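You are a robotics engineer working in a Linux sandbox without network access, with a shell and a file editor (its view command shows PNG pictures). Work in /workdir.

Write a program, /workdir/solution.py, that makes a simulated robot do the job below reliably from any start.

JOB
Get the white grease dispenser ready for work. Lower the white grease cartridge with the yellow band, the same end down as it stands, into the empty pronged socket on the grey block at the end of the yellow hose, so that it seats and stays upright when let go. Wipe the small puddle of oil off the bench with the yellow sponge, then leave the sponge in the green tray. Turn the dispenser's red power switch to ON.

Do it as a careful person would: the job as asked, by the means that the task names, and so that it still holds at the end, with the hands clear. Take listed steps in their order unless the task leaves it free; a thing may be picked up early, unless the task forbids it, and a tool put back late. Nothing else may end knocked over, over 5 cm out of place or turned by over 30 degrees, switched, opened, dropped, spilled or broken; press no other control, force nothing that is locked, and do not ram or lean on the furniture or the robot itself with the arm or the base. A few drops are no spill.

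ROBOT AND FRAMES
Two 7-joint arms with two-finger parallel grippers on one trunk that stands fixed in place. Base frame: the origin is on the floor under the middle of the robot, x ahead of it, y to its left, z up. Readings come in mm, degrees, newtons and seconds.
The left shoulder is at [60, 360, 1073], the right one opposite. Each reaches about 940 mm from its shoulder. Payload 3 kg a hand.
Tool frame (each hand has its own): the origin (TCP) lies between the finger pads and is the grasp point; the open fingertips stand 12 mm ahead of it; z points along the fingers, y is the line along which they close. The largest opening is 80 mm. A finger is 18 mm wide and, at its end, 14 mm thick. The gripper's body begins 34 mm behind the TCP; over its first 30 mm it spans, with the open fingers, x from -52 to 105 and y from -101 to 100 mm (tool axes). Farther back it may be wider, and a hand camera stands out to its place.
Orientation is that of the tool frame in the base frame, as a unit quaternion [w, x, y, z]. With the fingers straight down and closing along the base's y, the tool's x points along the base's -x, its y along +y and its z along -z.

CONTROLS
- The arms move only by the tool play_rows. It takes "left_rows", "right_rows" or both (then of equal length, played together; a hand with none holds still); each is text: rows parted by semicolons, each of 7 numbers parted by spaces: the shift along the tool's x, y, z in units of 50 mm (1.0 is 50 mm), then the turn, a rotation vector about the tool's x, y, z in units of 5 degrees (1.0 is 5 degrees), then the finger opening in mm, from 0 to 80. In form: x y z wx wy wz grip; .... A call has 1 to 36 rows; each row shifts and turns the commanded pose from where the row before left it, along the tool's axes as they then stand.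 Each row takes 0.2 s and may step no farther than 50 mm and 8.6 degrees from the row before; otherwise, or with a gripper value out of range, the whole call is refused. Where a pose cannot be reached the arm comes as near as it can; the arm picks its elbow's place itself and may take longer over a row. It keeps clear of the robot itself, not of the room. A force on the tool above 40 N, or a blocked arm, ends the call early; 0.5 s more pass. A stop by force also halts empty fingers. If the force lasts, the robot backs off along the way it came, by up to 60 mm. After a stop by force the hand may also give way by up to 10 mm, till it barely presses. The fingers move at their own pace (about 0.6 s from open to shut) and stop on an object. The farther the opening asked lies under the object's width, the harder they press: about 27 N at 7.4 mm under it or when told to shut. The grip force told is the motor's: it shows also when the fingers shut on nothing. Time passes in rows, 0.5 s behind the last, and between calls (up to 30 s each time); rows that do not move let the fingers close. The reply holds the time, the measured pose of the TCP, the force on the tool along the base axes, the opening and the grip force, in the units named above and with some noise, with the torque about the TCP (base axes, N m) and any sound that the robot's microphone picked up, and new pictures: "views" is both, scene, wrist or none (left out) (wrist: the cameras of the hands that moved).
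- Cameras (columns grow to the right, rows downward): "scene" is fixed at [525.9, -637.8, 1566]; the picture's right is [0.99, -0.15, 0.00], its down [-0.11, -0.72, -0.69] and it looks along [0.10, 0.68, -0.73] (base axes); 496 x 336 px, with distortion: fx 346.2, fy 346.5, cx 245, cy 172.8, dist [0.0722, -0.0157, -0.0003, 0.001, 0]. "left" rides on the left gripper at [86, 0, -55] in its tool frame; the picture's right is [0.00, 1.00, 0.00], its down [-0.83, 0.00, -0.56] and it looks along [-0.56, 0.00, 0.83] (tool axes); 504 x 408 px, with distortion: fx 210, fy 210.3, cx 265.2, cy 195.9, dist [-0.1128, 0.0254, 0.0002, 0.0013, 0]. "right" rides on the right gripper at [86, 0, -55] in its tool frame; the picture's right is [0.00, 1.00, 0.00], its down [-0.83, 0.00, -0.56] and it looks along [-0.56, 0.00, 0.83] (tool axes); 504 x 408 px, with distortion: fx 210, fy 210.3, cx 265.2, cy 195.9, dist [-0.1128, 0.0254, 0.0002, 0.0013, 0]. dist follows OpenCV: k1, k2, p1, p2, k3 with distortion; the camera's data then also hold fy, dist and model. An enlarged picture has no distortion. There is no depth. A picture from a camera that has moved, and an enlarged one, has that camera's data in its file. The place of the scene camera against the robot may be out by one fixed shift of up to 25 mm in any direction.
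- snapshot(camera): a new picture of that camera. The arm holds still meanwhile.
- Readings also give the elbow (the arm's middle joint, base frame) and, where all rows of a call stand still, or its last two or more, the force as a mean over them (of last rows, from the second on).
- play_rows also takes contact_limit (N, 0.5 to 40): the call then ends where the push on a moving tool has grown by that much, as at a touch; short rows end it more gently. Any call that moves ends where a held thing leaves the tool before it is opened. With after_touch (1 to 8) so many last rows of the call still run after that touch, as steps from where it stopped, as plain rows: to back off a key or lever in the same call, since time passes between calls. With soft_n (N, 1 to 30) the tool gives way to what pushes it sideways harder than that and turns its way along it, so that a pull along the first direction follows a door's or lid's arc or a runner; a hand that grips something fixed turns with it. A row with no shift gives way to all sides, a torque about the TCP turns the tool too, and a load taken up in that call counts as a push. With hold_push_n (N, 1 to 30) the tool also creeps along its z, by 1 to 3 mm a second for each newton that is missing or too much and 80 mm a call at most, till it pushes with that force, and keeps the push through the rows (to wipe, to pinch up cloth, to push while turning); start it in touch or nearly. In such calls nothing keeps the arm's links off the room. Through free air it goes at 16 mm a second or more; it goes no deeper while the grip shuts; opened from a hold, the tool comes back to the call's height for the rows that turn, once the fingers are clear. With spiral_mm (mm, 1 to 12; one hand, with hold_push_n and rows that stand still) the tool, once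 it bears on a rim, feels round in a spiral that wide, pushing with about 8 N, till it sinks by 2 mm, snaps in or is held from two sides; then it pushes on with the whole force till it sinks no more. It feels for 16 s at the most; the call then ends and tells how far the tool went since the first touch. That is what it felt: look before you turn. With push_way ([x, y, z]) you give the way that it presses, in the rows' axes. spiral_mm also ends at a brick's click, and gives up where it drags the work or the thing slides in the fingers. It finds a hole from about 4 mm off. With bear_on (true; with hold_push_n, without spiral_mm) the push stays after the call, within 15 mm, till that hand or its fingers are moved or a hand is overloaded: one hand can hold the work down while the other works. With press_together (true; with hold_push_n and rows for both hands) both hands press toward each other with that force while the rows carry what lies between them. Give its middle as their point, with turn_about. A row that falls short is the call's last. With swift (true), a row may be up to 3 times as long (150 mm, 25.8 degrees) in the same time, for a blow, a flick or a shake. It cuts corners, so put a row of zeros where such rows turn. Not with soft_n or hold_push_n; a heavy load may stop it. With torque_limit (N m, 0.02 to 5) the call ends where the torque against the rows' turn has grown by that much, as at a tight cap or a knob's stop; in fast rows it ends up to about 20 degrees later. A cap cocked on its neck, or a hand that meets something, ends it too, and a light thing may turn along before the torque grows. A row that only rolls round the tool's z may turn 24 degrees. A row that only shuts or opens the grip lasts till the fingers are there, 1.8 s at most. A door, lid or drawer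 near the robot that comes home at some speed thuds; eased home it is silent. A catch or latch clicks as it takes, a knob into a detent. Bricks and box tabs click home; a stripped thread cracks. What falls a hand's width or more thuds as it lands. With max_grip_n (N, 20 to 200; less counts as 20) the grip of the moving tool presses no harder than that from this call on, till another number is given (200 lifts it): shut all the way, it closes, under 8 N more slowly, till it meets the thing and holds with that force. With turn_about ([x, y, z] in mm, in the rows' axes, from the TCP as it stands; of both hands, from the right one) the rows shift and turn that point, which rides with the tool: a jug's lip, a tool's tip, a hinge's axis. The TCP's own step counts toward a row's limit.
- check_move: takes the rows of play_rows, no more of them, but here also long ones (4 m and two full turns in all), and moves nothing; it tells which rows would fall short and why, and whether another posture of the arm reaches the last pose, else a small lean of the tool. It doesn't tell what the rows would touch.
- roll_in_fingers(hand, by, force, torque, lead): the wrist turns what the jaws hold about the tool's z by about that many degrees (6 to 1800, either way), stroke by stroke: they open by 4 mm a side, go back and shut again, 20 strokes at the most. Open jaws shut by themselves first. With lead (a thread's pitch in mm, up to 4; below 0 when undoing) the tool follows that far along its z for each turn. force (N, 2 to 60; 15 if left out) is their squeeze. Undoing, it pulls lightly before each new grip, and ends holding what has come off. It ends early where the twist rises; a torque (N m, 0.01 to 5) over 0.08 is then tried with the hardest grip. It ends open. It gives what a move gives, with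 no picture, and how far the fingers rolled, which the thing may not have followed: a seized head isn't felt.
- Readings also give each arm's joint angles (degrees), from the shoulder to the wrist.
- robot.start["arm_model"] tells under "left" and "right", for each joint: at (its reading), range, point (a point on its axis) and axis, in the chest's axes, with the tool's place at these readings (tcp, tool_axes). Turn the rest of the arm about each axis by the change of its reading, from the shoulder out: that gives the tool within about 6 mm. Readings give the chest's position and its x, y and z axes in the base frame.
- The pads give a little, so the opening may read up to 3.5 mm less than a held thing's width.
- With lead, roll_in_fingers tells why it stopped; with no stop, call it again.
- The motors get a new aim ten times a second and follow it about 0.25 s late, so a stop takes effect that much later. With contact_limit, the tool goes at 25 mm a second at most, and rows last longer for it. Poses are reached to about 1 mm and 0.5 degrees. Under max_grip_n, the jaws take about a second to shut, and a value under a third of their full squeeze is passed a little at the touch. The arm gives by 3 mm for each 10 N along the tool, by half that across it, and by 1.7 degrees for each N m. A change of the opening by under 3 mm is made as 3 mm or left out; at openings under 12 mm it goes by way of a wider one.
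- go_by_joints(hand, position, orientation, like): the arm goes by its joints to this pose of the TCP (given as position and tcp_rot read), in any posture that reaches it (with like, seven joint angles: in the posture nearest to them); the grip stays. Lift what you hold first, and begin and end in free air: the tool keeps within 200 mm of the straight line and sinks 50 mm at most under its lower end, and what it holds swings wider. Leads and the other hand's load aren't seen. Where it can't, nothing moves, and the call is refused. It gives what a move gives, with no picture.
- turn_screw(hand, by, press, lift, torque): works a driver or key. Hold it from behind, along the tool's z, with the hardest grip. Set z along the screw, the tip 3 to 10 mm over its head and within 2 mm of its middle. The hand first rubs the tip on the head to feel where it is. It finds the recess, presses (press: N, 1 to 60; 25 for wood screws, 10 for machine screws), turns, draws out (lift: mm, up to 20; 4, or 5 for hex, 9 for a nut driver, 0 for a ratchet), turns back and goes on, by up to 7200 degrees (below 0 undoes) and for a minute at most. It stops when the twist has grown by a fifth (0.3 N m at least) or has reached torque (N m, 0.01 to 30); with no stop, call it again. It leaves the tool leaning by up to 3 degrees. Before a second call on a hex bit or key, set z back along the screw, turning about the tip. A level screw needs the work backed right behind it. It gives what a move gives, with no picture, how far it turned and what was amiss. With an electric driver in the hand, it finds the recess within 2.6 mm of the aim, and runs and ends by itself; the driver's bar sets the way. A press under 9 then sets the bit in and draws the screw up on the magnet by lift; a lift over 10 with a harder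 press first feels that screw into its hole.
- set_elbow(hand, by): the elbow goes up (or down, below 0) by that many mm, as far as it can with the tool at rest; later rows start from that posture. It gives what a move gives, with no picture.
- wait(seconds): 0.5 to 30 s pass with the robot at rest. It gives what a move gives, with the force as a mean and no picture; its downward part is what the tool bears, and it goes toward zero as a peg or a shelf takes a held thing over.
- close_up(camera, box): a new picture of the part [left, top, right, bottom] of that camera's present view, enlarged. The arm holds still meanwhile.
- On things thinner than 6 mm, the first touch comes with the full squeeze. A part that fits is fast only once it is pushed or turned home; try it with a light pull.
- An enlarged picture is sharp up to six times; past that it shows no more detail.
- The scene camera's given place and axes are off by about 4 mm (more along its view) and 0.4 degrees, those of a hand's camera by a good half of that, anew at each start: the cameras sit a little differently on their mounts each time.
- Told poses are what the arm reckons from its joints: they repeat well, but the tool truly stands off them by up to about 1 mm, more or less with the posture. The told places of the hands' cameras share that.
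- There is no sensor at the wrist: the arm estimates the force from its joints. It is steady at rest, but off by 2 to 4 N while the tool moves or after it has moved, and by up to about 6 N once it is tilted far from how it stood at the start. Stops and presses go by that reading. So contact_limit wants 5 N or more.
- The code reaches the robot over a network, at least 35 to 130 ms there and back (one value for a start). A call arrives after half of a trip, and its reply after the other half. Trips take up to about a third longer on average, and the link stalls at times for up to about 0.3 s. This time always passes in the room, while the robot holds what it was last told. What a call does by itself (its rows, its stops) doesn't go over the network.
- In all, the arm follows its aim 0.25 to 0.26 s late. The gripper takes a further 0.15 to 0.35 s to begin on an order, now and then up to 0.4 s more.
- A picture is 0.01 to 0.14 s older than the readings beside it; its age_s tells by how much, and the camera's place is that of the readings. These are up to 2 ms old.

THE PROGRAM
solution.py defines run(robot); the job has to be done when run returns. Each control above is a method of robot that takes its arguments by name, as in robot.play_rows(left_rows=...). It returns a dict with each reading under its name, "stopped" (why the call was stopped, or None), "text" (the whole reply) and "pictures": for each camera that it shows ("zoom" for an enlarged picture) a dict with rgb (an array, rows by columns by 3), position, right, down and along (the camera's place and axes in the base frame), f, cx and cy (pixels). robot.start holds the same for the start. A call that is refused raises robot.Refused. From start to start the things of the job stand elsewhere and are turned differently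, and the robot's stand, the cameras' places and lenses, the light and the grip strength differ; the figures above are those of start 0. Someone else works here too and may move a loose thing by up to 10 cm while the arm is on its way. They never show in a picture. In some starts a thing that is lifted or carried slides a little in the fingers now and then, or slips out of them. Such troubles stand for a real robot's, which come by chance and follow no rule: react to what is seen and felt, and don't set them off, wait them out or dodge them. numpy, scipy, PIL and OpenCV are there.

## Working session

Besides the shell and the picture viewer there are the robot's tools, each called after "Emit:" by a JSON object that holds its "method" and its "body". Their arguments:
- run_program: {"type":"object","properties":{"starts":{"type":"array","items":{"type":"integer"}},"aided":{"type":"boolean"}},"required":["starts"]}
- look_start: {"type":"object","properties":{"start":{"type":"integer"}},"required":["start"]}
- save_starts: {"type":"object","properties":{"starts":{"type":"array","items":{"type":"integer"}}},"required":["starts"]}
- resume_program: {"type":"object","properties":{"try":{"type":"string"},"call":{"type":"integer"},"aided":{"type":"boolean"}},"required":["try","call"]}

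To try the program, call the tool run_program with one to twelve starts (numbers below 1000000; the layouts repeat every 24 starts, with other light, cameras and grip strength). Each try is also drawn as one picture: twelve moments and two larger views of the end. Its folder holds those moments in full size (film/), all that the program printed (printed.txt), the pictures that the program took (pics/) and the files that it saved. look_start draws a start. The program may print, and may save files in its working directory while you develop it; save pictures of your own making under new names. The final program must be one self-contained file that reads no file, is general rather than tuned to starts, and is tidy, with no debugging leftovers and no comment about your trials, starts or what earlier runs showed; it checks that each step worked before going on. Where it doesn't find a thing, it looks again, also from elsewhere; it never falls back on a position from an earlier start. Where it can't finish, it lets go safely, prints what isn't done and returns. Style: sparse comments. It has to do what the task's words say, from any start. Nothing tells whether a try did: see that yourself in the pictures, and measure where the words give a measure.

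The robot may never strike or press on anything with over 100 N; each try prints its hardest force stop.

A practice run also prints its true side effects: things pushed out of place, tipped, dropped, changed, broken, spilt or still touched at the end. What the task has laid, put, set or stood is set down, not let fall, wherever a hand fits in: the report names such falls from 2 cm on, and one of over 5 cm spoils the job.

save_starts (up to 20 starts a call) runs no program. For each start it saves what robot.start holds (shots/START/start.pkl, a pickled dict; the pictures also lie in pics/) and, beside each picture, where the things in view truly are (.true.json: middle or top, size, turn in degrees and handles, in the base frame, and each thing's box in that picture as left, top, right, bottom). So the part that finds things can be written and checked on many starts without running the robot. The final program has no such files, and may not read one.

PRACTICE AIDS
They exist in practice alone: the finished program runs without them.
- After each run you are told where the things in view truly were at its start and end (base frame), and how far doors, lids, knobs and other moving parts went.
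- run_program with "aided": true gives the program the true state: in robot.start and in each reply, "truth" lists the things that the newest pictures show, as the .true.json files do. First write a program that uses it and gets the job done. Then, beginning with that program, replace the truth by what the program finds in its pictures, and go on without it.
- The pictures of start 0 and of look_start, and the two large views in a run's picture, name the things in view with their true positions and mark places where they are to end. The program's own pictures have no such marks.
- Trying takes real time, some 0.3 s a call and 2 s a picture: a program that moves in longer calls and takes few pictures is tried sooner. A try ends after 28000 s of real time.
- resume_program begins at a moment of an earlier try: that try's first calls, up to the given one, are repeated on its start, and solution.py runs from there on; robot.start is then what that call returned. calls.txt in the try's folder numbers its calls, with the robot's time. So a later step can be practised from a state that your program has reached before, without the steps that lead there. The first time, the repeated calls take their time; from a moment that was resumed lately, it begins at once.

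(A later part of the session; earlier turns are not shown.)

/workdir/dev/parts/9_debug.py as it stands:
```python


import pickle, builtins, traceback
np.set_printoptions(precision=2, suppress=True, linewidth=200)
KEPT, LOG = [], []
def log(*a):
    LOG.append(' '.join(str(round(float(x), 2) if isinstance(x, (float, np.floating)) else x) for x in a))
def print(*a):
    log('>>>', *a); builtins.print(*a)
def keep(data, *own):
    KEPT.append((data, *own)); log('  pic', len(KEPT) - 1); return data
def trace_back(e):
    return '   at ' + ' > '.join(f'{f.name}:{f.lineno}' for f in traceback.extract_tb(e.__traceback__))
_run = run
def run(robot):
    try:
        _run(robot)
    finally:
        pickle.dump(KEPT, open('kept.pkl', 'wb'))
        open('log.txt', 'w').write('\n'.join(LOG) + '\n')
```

View /tmp/v.png

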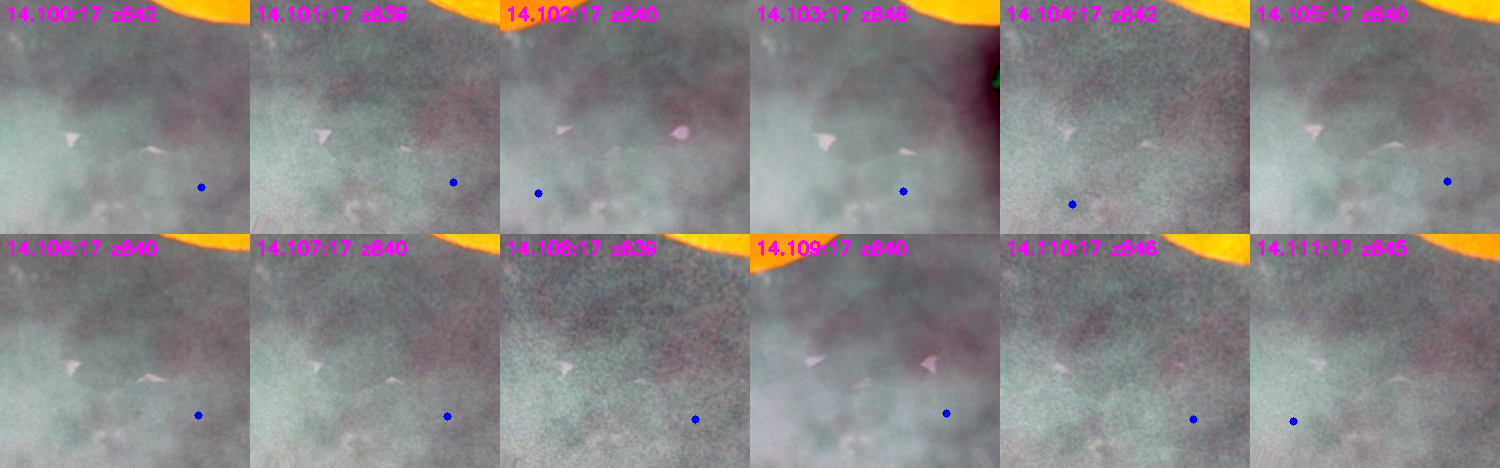

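```bash
cd /workdir/dev; cat mk.sh; wc -l parts/*; cat parts/1_geom.py parts/2_vision.py
```

```text
cd /workdir/dev/parts; cat 1_geom.py 2_vision.py 3_arm.py 4_job.py 9_debug.py > /workdir/dev/sol.py; cat /workdir/dev/sol.py $1 > /workdir/solution.py; python3 -c "import ast;ast.parse(open('/workdir/solution.py').read())"
  196 parts/1_geom.py
  522 parts/2_vision.py
  221 parts/3_arm.py
  655 parts/4_job.py
   20 parts/9_debug.py
    9 parts/xa.py
    6 parts/xb.py
 1629 total
"""Get the grease dispenser ready: seat the cartridge, wipe up the oil, switch the power on.

The bolted-down equipment is fitted to the pictures as one rigid model (the station); the loose
things are found afresh before each use. Every move is first played through on a model of the arm.
Lengths are in mm and angles in degrees. A pose is a pair (position, rotation matrix).
"""
import collections
import contextlib
import functools
import itertools

import cv2
import numpy as np
from scipy.optimize import least_squares
from scipy.spatial import KDTree
from scipy.spatial.transform import Rotation

X, Y, Z = np.eye(3)

# Station frame: origin on the floor under the socket, x into the bench, y to the left.
BENCH, BENCH_FRONT, PLATE, SEAT, PRONG_TOP = 820.0, -315.0, 845.0, 860.0, 892.0
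STATION = {
    'block': ((-50, -45, BENCH), (47.8, 45, SEAT)),
    'plate': ((-100.6, -245, BENCH), (240, -46, PLATE)),
    'dispenser': ((-80, -465, BENCH), (180, -265, 1060)),
    'pot box': ((-80, 320, BENCH), (180, 490, 1060)),
    'left prong': ((-28.5, 21.5, SEAT), (28.5, 28.5, PRONG_TOP)),
    'right prong': ((-28.5, -28.5, SEAT), (28.5, -21.5, PRONG_TOP)),
    'rails': ((-30, -165, PLATE), (30, -125, 857)),
    'column': ((150, -190, PLATE), (240, -100, 1045)),
    'head': ((-48, -192, 1040), (240, -98, 1118)),
    'nozzle': ((-12, -157, 960), (12, -133, 1040)),
    'cylinder': ((-35, -180, 1118), (35, -110, 1235)),
    'lamps': ((-58, -430, 1060), (-20, -300, 1090)),
    'knob': ((-108, -336, 890), (-80, -306, 920)),
    'button': ((-98, -420, 894), (-80, -398, 916)),
    'pot knob': ((-108, 390, 890), (-80, 420, 920)),
    'pot lamps': ((-58, 340, 1060), (-20, 470, 1090)),
    'pot': ((-90, 510, BENCH), (110, 720, 990)),
    'press': ((-130, -1150, BENCH), (370, -690, 1400)),
    'wall': ((370, -1500, BENCH), (450, 1500, 1800)),
}
KNOB_FACE, POT_KNOB_FACE = np.array([-107.0, -321.0, 905.0]), np.array([-107.0, 405.0, 905.0])
KNOB_RADIUS, KNOB_LENGTH = 14.0, 26.0
POINTER_ON = 45.0

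TUBE_LENGTH, TUBE_RADIUS = 125.0, 18.25
BAND, CAP = (29.3, 89.1), (114.3, 125.0)
SPONGE = np.array([86.0, 56.0, 30.0])
TRAY, TRAY_WALL, TRAY_FLOOR = np.array([200.0, 150.0, 50.0]), 9.0, 4.0

# Tool frame: palm, rear box, camera, camera stalk and flange.
HAND = [((-21, -101, -60), (21, 101, -34)), ((-29, -101, -103), (29, 101, -60)),
        ((-52, -21, -84), (-29, 21, -42)), ((70, -17, -86), (105, 17, -52)),
        ((29, -6, -104), (72, 6, -80)), ((-44, -88, -150), (44, 100, -106))]


def unit(v):
    return np.asarray(v, float) / np.linalg.norm(v)


def spin(vector):
    return cv2.Rodrigues(np.asarray(vector, float))[0]


def spin_between(start, end):
    return Rotation.from_matrix(end @ start.T).as_rotvec()


def turn(axis, degrees):
    return spin(unit(axis) * np.radians(degrees))


def swing(start, end):
    """The smallest rotation that takes one direction to another."""
    normal = np.cross(start, end)
    return spin(normal / (np.linalg.norm(normal) + 1e-12) * np.radians(angle(start, end)))


def angle(a, b):
    return np.degrees(np.arccos(np.clip(unit(a) @ unit(b), -1, 1)))


def heading(v):
    return np.degrees(np.arctan2(v[1], v[0]))


def aim(azimuth, pitch, roll=0):
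    """Fingers pointing along the azimuth, pitched down; with no roll the camera is underneath."""
    return turn(Z, azimuth) @ turn(Y, pitch + 90) @ turn(Z, roll)


def placed(pose, points):
    return np.asarray(points, float) @ pose[1].T + pose[0]


def local(pose, points):
    return (np.asarray(points, float) - pose[0]) @ pose[1]


def composed(pose, inner):
    return placed(pose, inner[0]), pose[1] @ inner[1]


def relative(pose, other):
    return local(pose, other[0]), pose[1].T @ other[1]


def shifted(pose, by):
    return pose[0] + by, pose[1]


def flat_pose(x, y, yaw, z=0.0):
    return np.array([x, y, z], float), turn(Z, yaw)


def corners(low, high):
    return np.array(list(itertools.product(*zip(low, high))), float)


def lattice(low, high, spacing):
    """Points over the faces of a box."""
    ticks = [np.linspace(a, b, int(np.ceil((b - a) / spacing)) + 1) for a, b in zip(low, high)]
    points = np.stack(np.meshgrid(*ticks), -1).reshape(-1, 3)
    return points[(np.isclose(points, low) | np.isclose(points, high)).any(1)]


def rings(radius, heights, count=36):
    a = np.linspace(0, 2 * np.pi, count, endpoint=False)
    return np.vstack([np.c_[radius * np.cos(a), radius * np.sin(a), np.full(count, h)] for h in heights])


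def upright_bounds(size):
    return size * [-0.5, -0.5, 0], size * [0.5, 0.5, 1]


def finger_bounds(opening):
    """The tip and the thicker root of each finger."""
    half = opening / 2
    parts = [((-9.5, half, -12), (9.5, half + 14, 12)), ((-10.5, half, -34), (10.5, half + 26, -12))]
    return parts + [((a[0], -b[1], a[2]), (b[0], -a[1], b[2])) for a, b in parts]


class Boxes:
    """Solid boxes, each given as (pose, low corner, high corner)."""

    def __init__(self, boxes):
        self.boxes = [(pose, np.asarray(low, float), np.asarray(high, float)) for pose, low, high in boxes]

    def __add__(self, other):
        return Boxes(self.boxes + other.boxes)

    def gap(self, points, radii=0.0, far=40.0):
        """The least distance from the points (or balls) to any box, counted up to far."""
        least = far
        reach = far + np.max(radii)
        near_low, near_high = points.min(0) - reach, points.max(0) + reach
        for pose, low, high in self.boxes:
            middle, half = placed(pose, (low + high) / 2), np.abs(pose[1]) @ (high - low) / 2
            if (middle + half < near_low).any() or (middle - half > near_high).any():
                continue
            p = local(pose, points)
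            out = np.maximum(np.maximum(low - p, p - high), 0)
            least = min(least, np.min(np.sqrt(np.einsum('ij,ij->i', out, out)) - radii))
        return least

    def hide(self, eye, points):
        """Which points lie behind a box, seen from the eye."""
        hidden = np.zeros(len(points), bool)
        for pose, low, high in self.boxes:
            start = local(pose, eye)
            way = local(pose, points) - start + 1e-9
            a, b = (low + 0.5 - start) / way, (high - 0.5 - start) / way
            enter, leave = np.minimum(a, b).max(1), np.maximum(a, b).min(1)
            hidden |= (enter < leave) & (enter < 1) & (leave > 0)
        return hidden


def station_boxes(station, without=()):
    return Boxes([(station, *bounds) for name, bounds in STATION.items() if name not in without])


def tray_boxes(tray):
    (x, y, z), wall = TRAY * [0.5, 0.5, 1], TRAY_WALL
    return Boxes([(tray, (-x, -y, 0), (x, wall - y, z)), (tray, (-x, y - wall, 0), (x, y, z)),
                  (tray, (-x, -y, 0), (wall - x, y, z)), (tray, (x - wall, -y, 0), (x, y, z))])


def tube_boxes(tube):
    return Boxes([(tube, (-TUBE_RADIUS, -TUBE_RADIUS, 0), (TUBE_RADIUS, TUBE_RADIUS, TUBE_LENGTH))])


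def sponge_boxes(sponge):
    return Boxes([(sponge, -SPONGE / 2, SPONGE / 2)])


TUBE_POINTS = rings(TUBE_RADIUS, np.linspace(0, TUBE_LENGTH, 9), 12)
SPONGE_POINTS = lattice(-SPONGE / 2, SPONGE / 2, 15)
TRAY_OUTLINE = np.vstack([corners((-98, -73.5, 20), (98, 73.5, 48)), corners((-97, -67, 0), (97, 67, 0))])


class Picture:
    """A camera picture with its projection and its colour classes."""

    def __init__(self, data, tool=None, opening=80.0, load=()):
        self.eye = np.array(data['position'], float)
        self.axes = np.array([data['right'], data['down'], data['along']], float)
        self.focal = np.array([data['f'], data.get('fy', data['f'])], float)
        self.centre = np.array([data['cx'], data['cy']], float)
        self.dist = np.array(data.get('dist', np.zeros(5)), float)
        self.rgb = cv2.GaussianBlur(np.asarray(data['rgb'], np.float32), (0, 0), 0.7)
        self.height, self.width = self.rgb.shape[:2]
        self.on_hand = tool is not None
        self.clear = self.past_hand(tool, opening) if self.on_hand else np.ones(self.rgb.shape[:2], bool)
        if len(load):
            self.clear &= ~self.cover(placed(tool, load), 4)
        r, g, b = (self.rgb[..., i] + 2 for i in range(3))
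        self.greenness, self.warmth = g - r, r - b
        self.red_ratio, self.blue_ratio = red, blue = r / g, b / g
        lit = self.clear & (self.rgb.max(2) > 30)
        self.green = lit & (red < 0.78) & (blue < 1.0)
        self.tray = lit & (red < 0.45) & (blue < 0.72)
        self.yellow = lit & (red > 0.9) & (red < 1.42) & (blue < 0.52)
        self.orange = lit & (red > 1.42) & (red < 3.0) & (blue < 0.66)
        self.red = lit & (red > 1.8) & ((blue > 0.66) | (red > 3.0))
        self.white = lit & (red > 0.8) & (red < 1.2) & (blue > 0.75)

    def past_hand(self, tool, opening):
        """Which pixels are not covered by the camera's own gripper."""
        columns, rows = np.meshgrid(np.arange(1.5, self.width, 4), np.arange(1.5, self.height, 4))
        far = self.eye + 500 * self.rays(np.c_[columns.ravel(), rows.ravel()])
        parts = finger_bounds(opening) + [((-21, -140, -103), (21, 140, -34))]
        gripper = Boxes([(tool, np.subtract(low, 3), np.add(high, 3)) for low, high in parts])
        covered = gripper.hide(self.eye, far).reshape(rows.shape).astype(np.uint8)
        return cv2.resize(covered, (self.width, self.height), interpolation=cv2.INTER_NEAREST) == 0

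    def ideal(self, points):
        """Image-plane coordinates of points, without the lens distortion."""
        p = (np.asarray(points, float) - self.eye) @ self.axes.T
        return p[..., :2] / np.maximum(p[..., 2:], 1.0)

    def project(self, points):
        x, y = np.moveaxis(np.clip(self.ideal(points), -2.5, 2.5), -1, 0)
        k1, k2, p1, p2, k3 = self.dist
        r2 = x * x + y * y
        scale = np.maximum(1 + r2 * (k1 + r2 * (k2 + r2 * k3)), 0.7)
        bent = np.stack([x * scale + 2 * p1 * x * y + p2 * (r2 + 2 * x * x),
                         y * scale + 2 * p2 * x * y + p1 * (r2 + 2 * y * y)], -1)
        return bent * self.focal + self.centre

    def undistort(self, pixels):
        bent = (np.asarray(pixels, float).reshape(-1, 1, 2) - self.centre) / self.focal
        stop = (cv2.TERM_CRITERIA_COUNT, 12, 0)
        return cv2.undistortPointsIter(bent, np.eye(3), self.dist, None, None, stop).reshape(-1, 2)

    def rays(self, pixels):
        ideal = self.undistort(pixels)
        rays = np.c_[ideal, np.ones(len(ideal))] @ self.axes
        return rays / np.linalg.norm(rays, axis=1, keepdims=True)

    def at_height(self, pixels, z):
        rays = self.rays(pixels)
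        return self.eye + rays * ((z - self.eye[2]) / np.minimum(rays[:, 2:], -1e-3))

    def pick(self, mask, pixels, margin=0):
        """The mask at the pixels; False outside the picture."""
        column, row = np.moveaxis(np.round(pixels).astype(int), -1, 0)
        inside = (column >= margin) & (column < self.width - margin) & (row >= margin) & (row < self.height - margin)
        return inside & mask[np.clip(row, 0, self.height - 1), np.clip(column, 0, self.width - 1)]

    def sample(self, image, pixels):
        return cv2.remap(image, pixels.astype(np.float32), None, cv2.INTER_LINEAR, borderMode=cv2.BORDER_REPLICATE)

    def sees(self, points, occluders=None):
        visible = self.pick(self.clear, self.project(points), 3)
        return visible if occluders is None else visible & ~occluders.hide(self.eye, points)

    def cover(self, points, grow=0):
        """The pixels covered by the convex hull of the points."""
        mask = np.zeros((self.height, self.width), np.uint8)
        cv2.fillConvexPoly(mask, cv2.convexHull(np.round(self.project(points)).astype(np.int32)), 1)
        return grown(mask, grow)

    def scale(self, point):
        """Pixels per mm at a point."""
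        return self.focal[0] / max((point - self.eye) @ self.axes[2], 20.0)


def disc(radius):
    return cv2.getStructuringElement(cv2.MORPH_ELLIPSE, (2 * int(radius) + 1,) * 2)


def grown(mask, radius):
    return cv2.dilate(mask.astype(np.uint8), disc(radius)) > 0


def opened(mask, radius):
    return cv2.morphologyEx(mask.astype(np.uint8), cv2.MORPH_OPEN, disc(radius)) > 0


def blobs(mask, least, most=8):
    """The largest patches of a mask, as (mask, middle)."""
    count, labels, stats, middles = cv2.connectedComponentsWithStats(mask.astype(np.uint8))
    order = sorted(range(1, count), key=lambda i: -stats[i, cv2.CC_STAT_AREA])
    return [(labels == i, middles[i]) for i in order[:most] if stats[i, cv2.CC_STAT_AREA] >= least]


def outline(mask):
    found = cv2.findContours(mask.astype(np.uint8), cv2.RETR_EXTERNAL, cv2.CHAIN_APPROX_NONE)[0]
    return np.vstack(found).reshape(-1, 2).astype(float)


def fit_outlines(pic, guess, parts, occluders=None, prior=None):
    """Fit convex parts to their masks by matching how far each reaches in many directions.

    A part is a mask and a function from the parameters to the part's visible points.
    Returns the parameters and the typical misfit in pixels.
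    """
    directions, measured = rings(1, [0], 32)[:, :2].T, []
    for mask, shape in parts:
        if mask.any():
            pixels = outline(mask)
            reach = pic.undistort(pixels) @ directions
            uncut = pic.pick(~grown(~pic.clear, 2), pixels[reach.argmax(0)], 2)
            measured.append((shape, reach.max(0), uncut))
    values, misfit = np.array(guess, float), np.inf
    for softness in (4.0, 1.0):
        trusted = []
        for shape, _, uncut in measured:
            points = shape(values)
            trusted.append(uncut & pic.sees(points[(pic.ideal(points) @ directions).argmax(0)], occluders))
        if sum(use.sum() for use in trusted) < 8:
            return values, np.inf

        def misses(v):
            return np.concatenate([((pic.ideal(shape(v)) @ directions).max(0) - reach)[use] * pic.focal[0]
                                   for (shape, reach, _), use in zip(measured, trusted)])

        values = least_squares(lambda v: np.r_[misses(v), prior(v) if prior else []], values, loss='cauchy',
                               f_scale=softness, x_scale='jac', max_nfev=30).x
        misfit = np.median(np.abs(misses(values)))
    return values, misfit


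def share(hits, among):
    return (hits & among).sum() / max(among.sum(), 1)


def overlap(pic, mask, points):
    """How well the hull of a mask matches that of the points, where the picture is clear."""
    hull = cv2.fillConvexPoly(np.zeros(mask.shape, np.uint8), cv2.convexHull(outline(mask).astype(np.int32)), 1) > 0
    covered = pic.cover(points)
    return share(hull & covered, (hull | covered) & pic.clear)
< truncated lines 364-442 >
...    if len(misses(values)) < 15:
            return values, 0
        start = values
        values = least_squares(lambda v: np.r_[misses(v), (v - start) * stiffness], start, loss='soft_l1', f_scale=window / 5).x
        fitting = (np.abs(misses(values)) < windows[-1] / 2).sum()
    return values, fitting


def fit_station(pictures, guess, names, spacing, windows):
    """Refine the station's x, y, yaw and, if given, height on its outline against the mat."""
    def trace(pic, pose, window):
        edges = station_edges(local(pose, pic.eye), names, spacing)
        mat, other = pic.green & ~pic.tray, pic.clear & ~pic.green & ~pic.yellow
        return trace_edges(pic, pose, edges, pic.greenness, window, station_boxes(pose), mat, other)

    return fit_edges(pictures, guess, lambda v: flat_pose(*v), trace, windows)


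def flat_values(pose):
    return [*pose[0][:2], heading(pose[1][:, 0])]


def find_socket(pic, station):
    """The station's pose from a close view of the socket, its height as this camera sees it; or None."""
    values = fit_station([pic], flat_values(station), ('block', 'plate'), 2.5, (24, 12, 6))[0]
    values, fitting = fit_station([pic], [*values, 0], ('block', 'plate'), 2.5, (6, 4, 3))
    found = flat_pose(*values)
    return found if fitting > 60 and np.linalg.norm(found[0] - station[0]) < 15 else None


def find_station(pictures):
    """Try each red spot as either power knob, at every bearing, and refine the best pose."""
    guesses = []
    for pic in pictures:
        for _, middle in blobs(pic.red, 12):
            spot = pic.at_height(middle, KNOB_FACE[2])[0]
            for knob, yaw in itertools.product((KNOB_FACE, POT_KNOB_FACE), range(-90, 91, 3)):
                rotation = turn(Z, yaw)
                guess = ((spot - rotation @ (knob + 8 * X)) * [1, 1, 0], rotation)
                if -1300 < local(guess, np.zeros(3))[0] < BENCH_FRONT - 150:
                    guesses.append(guess)
    if not guesses:
        return None
    station = guesses[station_score(pictures, guesses).argmax()]
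    near = [pic for pic in pictures if pic.on_hand]
    names = ('bench', 'block', 'plate', 'dispenser', 'pot box')
    values, fitting = fit_station(near, flat_values(station), names, 10, (14, 8, 4, 3))
    station = flat_pose(*values)
    return station if fitting > 60 and station_score(near, [station])[0] > 0.55 else None


def tube_side(eye, tube, span, radius=TUBE_RADIUS):
    """The rims of a stretch of a cylinder, as far as they face the eye."""
    x, y, _ = local(tube, eye)
    half = np.arccos(min(radius / max(np.hypot(x, y), 1e-6), 1.0))
    a = np.arctan2(y, x) + np.linspace(-half, half, 19)
    return placed(tube, np.vstack([np.c_[radius * np.cos(a), radius * np.sin(a), np.full(19, h)] for h in span]))


def tube_cap(eye, tube):
    side = tube_side(eye, tube, CAP, TUBE_RADIUS + 0.5)
    if local(tube, eye)[2] < TUBE_LENGTH:
        return side
    return np.vstack([side, placed(tube, rings(TUBE_RADIUS + 0.5, [TUBE_LENGTH]))])


def tube_score(pic, tube, occluders):
    """How well the picture shows cap, band and white body where this pose puts them, from 0 to 1."""
    stretches = [(pic.orange, (117, 123)), (pic.yellow, np.linspace(36, 86, 6)), (pic.white, (8, 22, 97, 109))]
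    shares = []
    for mask, heights in stretches:
        points = rings(TUBE_RADIUS, heights, 24)
        normals = points * [1, 1, 0] / TUBE_RADIUS
        if mask is pic.orange:
            top = np.vstack([rings(r, [TUBE_LENGTH], 12) for r in (6, 13)])
            points, normals = np.vstack([points, top]), np.vstack([normals, np.tile(Z, (len(top), 1))])
        sight = local(tube, pic.eye) - points
        facing = (sight * normals).sum(1) > 0.25 * np.linalg.norm(sight, axis=1)
        visible = facing & pic.sees(placed(tube, points), occluders)
        if visible.sum() >= 6:
            shares.append(share(pic.pick(mask, pic.project(placed(tube, points))), visible))
    return np.mean(shares) if len(shares) >= 2 else 0.0


def tube_edges(eye):
    """The borders of band and cap seen from the eye, each with a step along it and one into the colour."""
    half = np.arccos(min(TUBE_RADIUS / max(np.hypot(*eye[:2]), 1e-6), 1.0))
    arc, sides = np.linspace(-0.8, 0.8, 15) * half, np.repeat([-half, half], 10)
    heights = np.tile(np.linspace(BAND[0] + 6, BAND[1] - 6, 10), 2)

    def at(bearing, height):
        bearing = bearing + np.arctan2(eye[1], eye[0])
        return np.c_[TUBE_RADIUS * np.cos(bearing), TUBE_RADIUS * np.sin(bearing), np.broadcast_to(height, bearing.shape)]

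    found = [(at(arc, h), at(arc + 0.05, h), at(arc, h + into)) for h, into in ((BAND[0], 1), (BAND[1], -1), (CAP[0], 1))]
    found.append((at(sides, heights), at(sides, heights + 1), at(sides / 2, heights)))
    return [np.vstack(column) for column in zip(*found)]


def fit_tube(pic, guess, pose_of, occluders):
    """Fit the cartridge's band and cap; pose_of turns the parameters into its pose (origin at the foot)."""
    values = guess = np.array(guess, float)
    for slack in (14, 5):
        tube = pose_of(values)
        room = 2 + slack * pic.scale(placed(tube, 80 * Z))
        near_band = pic.cover(placed(tube, rings(TUBE_RADIUS, BAND, 12)), room) & pic.yellow
        band = grown(opened(near_band & (pic.blue_ratio < 0.25), 1), 3) & near_band
        band = opened(cv2.morphologyEx(band.astype(np.uint8), cv2.MORPH_CLOSE, disc(room / 5)), room / 5)
        cap = opened(pic.cover(placed(tube, rings(TUBE_RADIUS, CAP, 12)), room) & pic.orange, 1)
        parts = [(band, lambda v: tube_side(pic.eye, pose_of(v), BAND))]
        parts += [(mask, lambda v: tube_cap(pic.eye, pose_of(v))) for mask, _ in blobs(cap, 12, 1)]
        values, misfit = fit_outlines(pic, values, parts, occluders, lambda v: 0.03 * (v - guess))
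    if np.isinf(misfit):
        return pose_of(guess), 0.0

    def trace(_, tube, window):
        coloured = pic.yellow | pic.orange
        return trace_edges(pic, tube, tube_edges(local(tube, pic.eye)), pic.warmth, window, occluders, coloured, ~coloured)

    fits = [fit_edges([pic], start, pose_of, trace, (6, 4, 2), 0.1) for start in (values, guess)]
    tube = pose_of(max(fits, key=lambda fit: fit[1])[0])
    return tube, tube_score(pic, tube, occluders)


def standing_tube(v, ground=BENCH):
    return np.array([v[0], v[1], ground]), np.eye(3)


def lying_tube(v, ground=BENCH):
    rotation = turn(Z, v[2]) @ turn(Y, 90)
    return np.array([v[0], v[1], ground + TUBE_RADIUS]) - 60 * rotation[:, 2], rotation


def fit_free_tube(pic, near, occluders):
    """Fit the cartridge's place and lean, starting from a pose near by."""
    def pose_of(v):
        rotation = near[1] @ spin(np.radians([v[3], v[4], 0]))
        return placed(near, 80 * Z) + v[:3] - 80 * rotation[:, 2], rotation
    return fit_tube(pic, np.zeros(5), pose_of, occluders)


def fit_held_tube(pic, tool, in_hand):
    """Fit the cartridge between the pads, where it can only shift and pivot about the closing line."""
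    def pose_of(v):
        return composed(tool, composed((v[:3], turn(Y, v[3])), in_hand))
    fits = [fit_tube(pic, [*(slide * in_hand[1][:, 2]), 0], pose_of, None) for slide in (0, -14)]
    return max(fits, key=lambda fit: round(fit[1], 1))


def ground_under(station, point):
    """The height of the bench, the plate or the block at a place."""
    x, y, _ = local(station, point)
    tops = [high[2] for low, high in (STATION['plate'], STATION['block']) if low[0] < x < high[0] and low[1] < y < high[1]]
    return max(tops, default=BENCH)


def find_tube(pic, station):
    """The cartridge standing, lying or leaning somewhere on the bench, or None."""
    occluders, found = station_boxes(station), []
    bands = [middle for _, middle in blobs(opened(pic.yellow & (pic.blue_ratio < 0.3), 1), 15)]
    for (_, cap), ground in itertools.product(blobs(opened(pic.orange, 1), 12), (BENCH, PLATE)):
        guesses = [(pic.at_height(cap, ground + 121)[0, :2], standing_tube)] if pic.eye[2] > ground + 150 else []
        for band in bands:
            guesses.append((pic.at_height(band, ground + 66)[0, :2], standing_tube))
            top, middle = pic.at_height([cap, band], ground + 26)
            if 35 < np.linalg.norm(top - middle) < 90:
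                guesses.append((np.r_[middle[:2], heading(top - middle)], lying_tube))
        for guess, model in guesses:
            middle, top = placed(model(guess, ground), [62 * Z, 120 * Z])
            possible = in_work_area(station, middle) and (ground == BENCH or ground_under(station, middle) > BENCH)
            if possible and np.linalg.norm(pic.project(top) - cap) < 4 + 30 * pic.scale(top):
                tube, score = fit_tube(pic, guess, functools.partial(model, ground=ground), occluders)
                found.append((tube, score - 0.1 * (occluders.gap(placed(tube, [30 * Z, 95 * Z])) < 14)))
    tube, score = max(found, key=lambda fit: fit[1], default=(None, 0))
    if 0.3 < score < 0.85 and pic.on_hand:
        leaning, better = fit_free_tube(pic, tube, occluders)
        if better > max(score + 0.15, 0.8) and abs(placed(leaning, TUBE_POINTS)[:, 2].min() - PLATE) < 32:
            return leaning
    return tube if score > 0.62 else None


def fit_flat_box(pic, mask, shape, top, occluders):
    """Fit place and yaw of a box-like thing to its mask; returns its pose on the floor plane and the overlap."""
    (x, y), (a, b), yaw = cv2.minAreaRect(pic.at_height(outline(mask), top)[:, :2].astype(np.float32))
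    yaw += 0 if a > b else 90
    parts = [(mask, lambda v: placed(flat_pose(*v), shape))]
    fits = [fit_outlines(pic, [x, y, yaw + extra], parts, occluders) for extra in (0, 90)]
    values, misfit = min(fits, key=lambda fit: fit[1])
    pose = flat_pose(*values)
    if misfit > 1.5 + 3 * pic.scale(placed(pose, top * Z)) or pic.sees(placed(pose, shape)).mean() < 0.6:
        return pose, 0.0
    return pose, overlap(pic, mask, placed(pose, shape))


def tray_blobs(pic, station):
    mask = pic.tray & ~pic.cover(placed(station, corners(*STATION['button'])), 1)
    mask = opened(cv2.morphologyEx(mask.astype(np.uint8), cv2.MORPH_CLOSE, disc(2)), 2)
    return [blob for blob, middle in blobs(mask, 400, 3) if in_work_area(station, pic.at_height(middle, BENCH + 25)[0])]


def find_tray(pic, station):
    """The tray's pose (origin under its middle), or None."""
    occluders = station_boxes(station)
    found = [fit_flat_box(pic, blob, TRAY_OUTLINE + BENCH * Z, BENCH + 40, occluders) for blob in tray_blobs(pic, station)]
    tray, match = max(found, key=lambda fit: fit[1], default=(None, 0))
    return shifted(tray, BENCH * Z) if match > 0.7 else None


def tray_stands(pic, station, tray):
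    """Whether a close, partial view agrees with the tray's pose: its rim is there, and nothing of it beyond."""
    x, y, z = TRAY * [0.5, 0.5, 1]
    shares = []
    for by in (-5, 16):
        rim = lattice((-x - by, -y - by, z - 3), (x + by, y + by, z + 7), 10)
        rim = placed(tray, rim[(rim[:, 2] < z) & (np.abs(rim[:, :2]) > [x + by - 1, y + by - 1]).any(1)])
        shares.append(share(pic.pick(grown(pic.tray, 3), pic.project(rim)), pic.sees(rim, station_boxes(station))))
    return shares[0] > 0.8 and shares[1] < 0.3


def find_sponge(pic, station, tube=None):
    """The sponge's pose (origin in its middle), lying flat or on a side, or None."""
    mask, occluders, found = pic.yellow & (pic.blue_ratio < 0.48), station_boxes(station), []
    if tube is not None:
        mask &= ~pic.cover(placed(tube, TUBE_POINTS), 2)
        occluders += tube_boxes(tube)
    for blob, middle in blobs(opened(mask, 2), 80, 4):
        spot = pic.at_height(middle, BENCH + 35)[0]
        if not in_work_area(station, spot):
            continue
        for lie, doubt in ((np.eye(3), 0.0), (turn(X, 90), 0.05), (turn(Y, 90), 0.05)):
            size = np.abs(lie) @ SPONGE
            for ground in {BENCH, ground_under(station, spot)}:
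                shape = corners(*upright_bounds(size - 1.5)) + ground * Z
                pose, match = fit_flat_box(pic, blob, shape, ground + size[2], occluders)
                sunk = ground < ground_under(station, pose[0])
                found.append(((pose[0] + (ground + size[2] / 2) * Z, pose[1] @ lie), match - doubt - 0.1 * sunk))
    sponge, match = max(found, key=lambda fit: fit[1], default=(None, 0))
    return sponge if match > 0.66 else None


def find_oil(pic, station, occluders, middle, reach, depth, least):
    """The olive patches within reach of the middle, largest first, and the mat that was in view; all as points.

    A patch is short of blue by depth against the mat, over at least this many square mm.
    """
    x, y = np.meshgrid(*[np.arange(-reach, reach, 1.5)] * 2)
    points = np.stack([middle[0] + x, middle[1] + y, np.full_like(x, BENCH)], -1)
    pixels, sight = pic.project(points), points - pic.eye
    foreign = pic.tray & (pic.red_ratio < 0.38) | pic.yellow | pic.orange | (pic.red_ratio > 0.8) & (pic.blue_ratio < 0.68)
    mat = pic.pick(pic.green & (pic.red_ratio > 0.44), pixels) & ~grown(pic.pick(opened(foreign, 1), pixels), 6)
    mat &= -sight[..., 2] > 0.4 * np.linalg.norm(sight, axis=-1)
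    mat &= ~grown(~pic.sees(points.reshape(-1, 3), occluders).reshape(x.shape), 3)
    mat &= local(station, points)[..., 0] > BENCH_FRONT + 6
    if mat.sum() < 500:
        return [], points[mat]
    colour = cv2.GaussianBlur(pic.sample(pic.rgb, pixels) * mat[..., None], (0, 0), 1.0) + 1e-3
    blue = np.log(colour[..., 2] / colour[..., 1])
    tint = (np.median(blue[mat]) - blue) * mat
    return [points[blob] for blob, _ in blobs(tint > depth, least / 1.5 ** 2)], points[mat]


def find_knob(pic, station):
    """The middle of the dispenser knob's face and its pointer's angle, clockwise from straight up; or None."""
    def knob_at(v):
        return placed(station, KNOB_FACE + [0, v[0], v[1]]), station[1] @ turn(Y, 90)

    body = rings(KNOB_RADIUS, (0, KNOB_LENGTH))
    scale = pic.scale(knob_at((0, 0))[0])
    near = pic.cover(placed(knob_at((0, 0)), body), 12 * scale)
    red = opened(near & pic.clear & (pic.red_ratio > 1.7), 1)
    if red.sum() < 0.5 * np.pi * (KNOB_RADIUS * scale) ** 2:
        return None
    values, misfit = fit_outlines(pic, [0, 0], [(red, lambda v: placed(knob_at(v), body))])
    if misfit > 1 + 1.5 * scale:
        return None
    face = knob_at(values)[0]
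    right, up = np.meshgrid(*[np.linspace(-11, 11, 67)] * 2)
    points = face + np.stack([np.full_like(up, -0.5), -right, up], -1) @ station[1].T
    paleness = pic.sample(1 / pic.red_ratio, pic.project(points))
    pointer = blobs((paleness > np.median(paleness) + 0.3) & (np.hypot(right, up) < 11), 60, 1)
    if not pointer:
        return None
    strip = np.c_[up[pointer[0][0]], right[pointer[0][0]]]
    way = np.linalg.eigh(np.cov(strip.T))[1][:, 1]
    return knob_at((values[0], 0))[0], heading(way * np.sign(way @ strip.mean(0)))
```

```bash
cd /workdir/dev; cat parts/3_arm.py parts/9_debug.py
```

```text
class Setback(Exception):
    """Something didn't go as planned; the step looks again and starts over."""


class Blocked(Setback):
    """The arm's model can't make this move."""


Posture = collections.namedtuple('Posture', 'joints pose opening load')
HAND_POINTS = np.vstack([lattice(low, high, 13) for low, high in HAND])
CAMERA_PLACE, CAMERA_ALONG, CAMERA_UP = np.array([86.0, 0, -55]), np.array([-0.56, 0, 0.83]), np.array([0.83, 0, 0.56])
NOTHING = np.zeros((0, 3))


@functools.lru_cache(None)
def hand_points(opening):
    return np.vstack([HAND_POINTS] + [lattice(low, high, 10) for low, high in finger_bounds(opening)])


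def hand_gap(poses, room, opening, load=NOTHING):
    """The least clearance of the hand and its load at the poses; negative if the hand meets the bench."""
    hand = np.vstack([placed(pose, hand_points(round(opening))) for pose in poses])
    if hand[:, 2].min() < BENCH + 4:
        return -1.0
    return room.gap(np.vstack([hand] + [placed(pose, load) for pose in poses]))


def steps_between(start, end, length, degrees):
    """Evenly spaced poses from after start up to end."""
    shift, twist = end[0] - start[0], spin_between(start[1], end[1])
    count = int(np.ceil(max(np.linalg.norm(shift) / length, np.degrees(np.linalg.norm(twist)) / degrees, 1e-9)))
    return [(start[0] + shift * i / count, spin(twist * i / count) @ start[1]) for i in range(1, count + 1)]


def backed(pose, distance):
    return shifted(pose, -distance * pose[1][:, 2])


class Arm:
    """One arm: a model to rehearse moves on, and the calls that make them."""

    def __init__(self, robot, side):
        self.robot, self.side = robot, side
        model = robot.start['arm_model'][side]
        chest = (np.array(robot.start['chest position'], float), np.array(robot.start['chest axes'], float).T)
        self.zero, self.limits = np.radians(model['at']), np.radians(model['range'])
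        self.pivots = placed(chest, model['point'])
        self.hinges = np.array([unit(chest[1] @ axis) for axis in model['axis']])
        self.tool = (placed(chest, model['tcp']), Rotation.from_matrix(chest[1] @ np.array(model['tool_axes']).T).as_matrix())
        self.shoulder = self.pivots[0]
        self.opening = self.opening_before = 80.0
        self.holding, self.in_hand, self.load = None, None, NOTHING
        self.note(robot.start)

    def note(self, reply):
        w, x, y, z = reply[f'{self.side}_tcp_rot']
        self.pose = (np.array(reply[f'{self.side}_position'], float), Rotation.from_quat([x, y, z, w]).as_matrix())
        self.joints = np.radians(reply[f'{self.side}_joint angles'])
        self.width = reply[f'{self.side}_gripper_width']
        return reply

    @property
    def posture(self):
        return Posture(self.joints, self.pose, self.opening, self.load)

    def forward(self, joints):
        rotation, shift, pivots, hinges = np.eye(3), np.zeros(3), [], []
        for pivot, hinge, by in zip(self.pivots, self.hinges, joints - self.zero):
            pivots.append(rotation @ pivot + shift)
            hinges.append(rotation @ hinge)
            rotation = rotation @ spin(hinge * by)
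            shift = pivots[-1] - rotation @ pivot
        return (rotation @ self.tool[0] + shift, rotation @ self.tool[1]), np.array(pivots), np.array(hinges)

    def solve(self, joints, pose):
        """The nearest joint angles for a pose close by, as the robot picks them, and balls around its links."""
        start = joints
        for _ in range(6):
            (position, rotation), pivots, hinges = self.forward(joints)
            miss = np.r_[(pose[0] - position) / 300, cv2.Rodrigues(pose[1] @ rotation.T)[0].ravel()]
            if np.abs(miss).max() < 0.002:
                room = np.minimum(joints - self.limits[:, 0], self.limits[:, 1] - joints)
                tight = (room < np.radians(4)) & (np.abs(joints - self.limits.mean(1)) > np.abs(start - self.limits.mean(1)))
                if tight.any() or np.abs(joints - start).max() > 0.4:
                    break
                elbow, wrist = pivots[3], pivots[5]
                balls = [*np.linspace(elbow, wrist, 8), *np.linspace(placed(pose, -160 * Z), placed(pose, -250 * Z), 4)]
                balls += [wrist + side * 65 * hinges[5] + back * (elbow - wrist) for side in (-1, 1) for back in (0, 0.25)]
                return joints, np.array(balls)
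            jacobian = np.vstack([np.cross(hinges, position - pivots).T / 300, hinges.T])
            joints = joints + jacobian.T @ np.linalg.solve(jacobian @ jacobian.T + 1e-4 * np.eye(6), miss)
        raise Blocked('out of reach')

    def reach_left(self, pose):
        """How much farther the wrist could stretch at this pose."""
        x, y, z = local(pose, self.shoulder)
        return 719 - np.hypot(np.hypot(x, y) - 88, z + 207)

    def glide(self, posture, path, room, need=3.0):
        """Rehearse straight moves through the path's poses; returns the posture at the end."""
        poses = [p for a, b in zip([posture.pose] + path, path) for p in steps_between(a, b, 15, 4)]
        if hand_gap(poses, room, posture.opening, posture.load) < need:
            raise Blocked('no room for the hand')
        joints, links = posture.joints, []
        for pose in poses:
            joints, balls = self.solve(joints, pose)
            links.append(balls)
        links = np.vstack(links)
        if room.gap(links, 55) < 3 or links[:, 2].min() < BENCH + 60:
            raise Blocked('no room for the arm')
        return posture._replace(joints=joints, pose=path[-1])

    def route(self, posture, goal, room):
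        """A free way to the goal: straight, or by way of raised and drawn-back poses. Returns (path, posture)."""
        start = posture.pose
        ends = [hand_gap([pose], room, posture.opening, posture.load) for pose in (start, goal)]
        if ends[1] < 3 or self.reach_left(goal) < 0:
            raise Blocked('goal not free')
        need = min(20.0, 0.8 * min(ends))

        def aside(pose, up, back):
            return shifted(pose, up * Z + back * unit((self.shoulder - pose[0]) * [1, 1, 0]))

        detours = [(50, 0), (20, 90), (100, 60), (90, 180), (200, 120)]
        paths = [[goal]] + [[aside(start, *d), aside(goal, *d), goal] for d in detours]
        for detour in detours[2:]:
            first, last = aside(start, *detour), aside(goal, *detour)
            between = (first[0] + last[0]) / 2
            facing = aim(heading(between - self.shoulder), 75)
            if len(posture.load):
                facing = turn(Z, heading(facing[:, 1]) - heading(start[1][:, 1])) @ start[1]
            paths.append([first, (between, facing), last, goal])
        for path in paths:
            try:
                return path, self.glide(posture, path, room, need)
            except Blocked:
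                pass
        raise Blocked('no free way')

    def send(self, rows, **options):
        text = ';'.join(' '.join(f'{value:.4f}' for value in row) for row in rows)
        return self.note(self.robot.play_rows(**{f'{self.side}_rows': text}, **options))

    def play(self, path, length=35.0, degrees=6.5, **options):
        """Move straight through the path's poses, pausing at each corner; returns why it was stopped, or None."""
        rows, at = [], self.pose
        for goal in path:
            if rows:
                rows.append([0, 0, 0, 0, 0, 0, self.opening])
            for pose in steps_between(at, goal, length, degrees):
                shift, rotation = relative(at, pose)
                rows.append([*(shift / 50), *(np.degrees(spin_between(np.eye(3), rotation)) / 5), self.opening])
                at = pose
        for first in range(0, len(rows), 36):
            reply = self.send(rows[first:first + 36], **options)
            log(self.side, 'play', len(rows), options, 'at', self.pose[0], 'err', self.pose[0] - path[-1][0], 'w', self.width, 'F', reply[f'{self.side}_contact_force'], 't', reply['clock'], (reply['stopped'] or '')[:90].replace('the force on the tool changed by as much as was','touch'), [l for l in reply['text'].split('\n') if 'heard' in l] or '')
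            self.check_hold()
            if reply['stopped']:
                return reply['stopped']
        return None

    def check_hold(self):
        if self.holding and self.width < 2.5:
            what, self.holding, self.load = self.holding, None, NOTHING
            raise Setback(f'the {what} slipped out of the fingers')

    def off_by(self, goal):
        return max(np.linalg.norm(goal[0] - self.pose[0]), 100 * np.linalg.norm(spin_between(self.pose[1], goal[1])))

    def move(self, path, length=35.0, degrees=6.5, within=2.5, **options):
        """Move through free air and make sure of arriving."""
        stopped = self.play(path, length, degrees, **options)
        if not stopped and within < self.off_by(path[-1]) < 20:
            stopped = self.play(path[-1:], 5, 2, **options)
        if self.off_by(path[-1]) > within + 2:
            raise Setback(f'the {self.side} hand fell short: {stopped}')

    def travel(self, goal, room):
        self.move(self.route(self.posture, goal, room)[0], *((22, 5) if self.holding else (35, 6.5)))

    def lower(self, goal, force):
        """Go down until the load touches, a little past the goal at most; returns the height over the goal."""
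        for _ in range(3):
            before = self.pose[0][2]
            stopped = self.play([shifted(goal, -7 * Z)], 4, contact_limit=force)
            if not stopped or self.pose[0][2] - goal[0][2] < 2 or before - self.pose[0][2] < 2.5:
                break
        return self.pose[0][2] - goal[0][2]

    def set_fingers(self, opening, steps=1):
        self.opening = opening
        self.send([[0, 0, 0, 0, 0, 0, width] for width in np.linspace(self.width, opening, steps + 1)[1:].clip(0, 80)])
        log(self.side, 'fingers', opening, self.width)

    def hold(self, what, pose, points):
        self.holding, self.in_hand = what, relative(self.pose, pose)
        self.load = placed(self.in_hand, points)

    def grasp(self, what, least, most):
        self.opening_before = self.opening
        self.set_fingers(0)
        if not least < self.width < most:
            raise Setback(f'the fingers closed to {self.width:.0f} mm, which is not the {what}')

    def release(self):
        self.holding, self.load = None, NOTHING
        self.set_fingers(self.opening_before, 4)

    def picture(self, around=None, past_load=True):
        """A picture from the hand's camera; enlarged to the given points, if any."""
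        own = (self.pose, self.width, self.load if past_load else NOTHING)
        pic = Picture(keep(self.robot.snapshot(camera=self.side)['pictures'][self.side], *own), *own)
        if around is None:
            return pic
        pixels, size = pic.project(around), np.array([pic.width, pic.height])
        half = size / 2 * np.clip((np.ptp(pixels, axis=0) / size).max(), 0.2, 1.0)
        middle = np.clip((pixels.min(0) + pixels.max(0)) / 2, half, size - half)
        box = [int(v) for v in (*(middle - half), *(middle + half))]
        return Picture(keep(self.robot.close_up(camera=self.side, box=box)['pictures']['zoom'], *own), *own)




import pickle, builtins, traceback
np.set_printoptions(precision=2, suppress=True, linewidth=200)
KEPT, LOG = [], []
def log(*a):
    LOG.append(' '.join(str(round(float(x), 2) if isinstance(x, (float, np.floating)) else x) for x in a))
def print(*a):
    log('>>>', *a); builtins.print(*a)
def keep(data, *own):
    KEPT.append((data, *own)); log('  pic', len(KEPT) - 1); return data
def trace_back(e):
    return '   at ' + ' > '.join(f'{f.name}:{f.lineno}' for f in traceback.extract_tb(e.__traceback__))
_run = run
def run(robot):
    try:
        _run(robot)
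    finally:
        pickle.dump(KEPT, open('kept.pkl', 'wb'))
        open('log.txt', 'w').write('\n'.join(LOG) + '\n')
```

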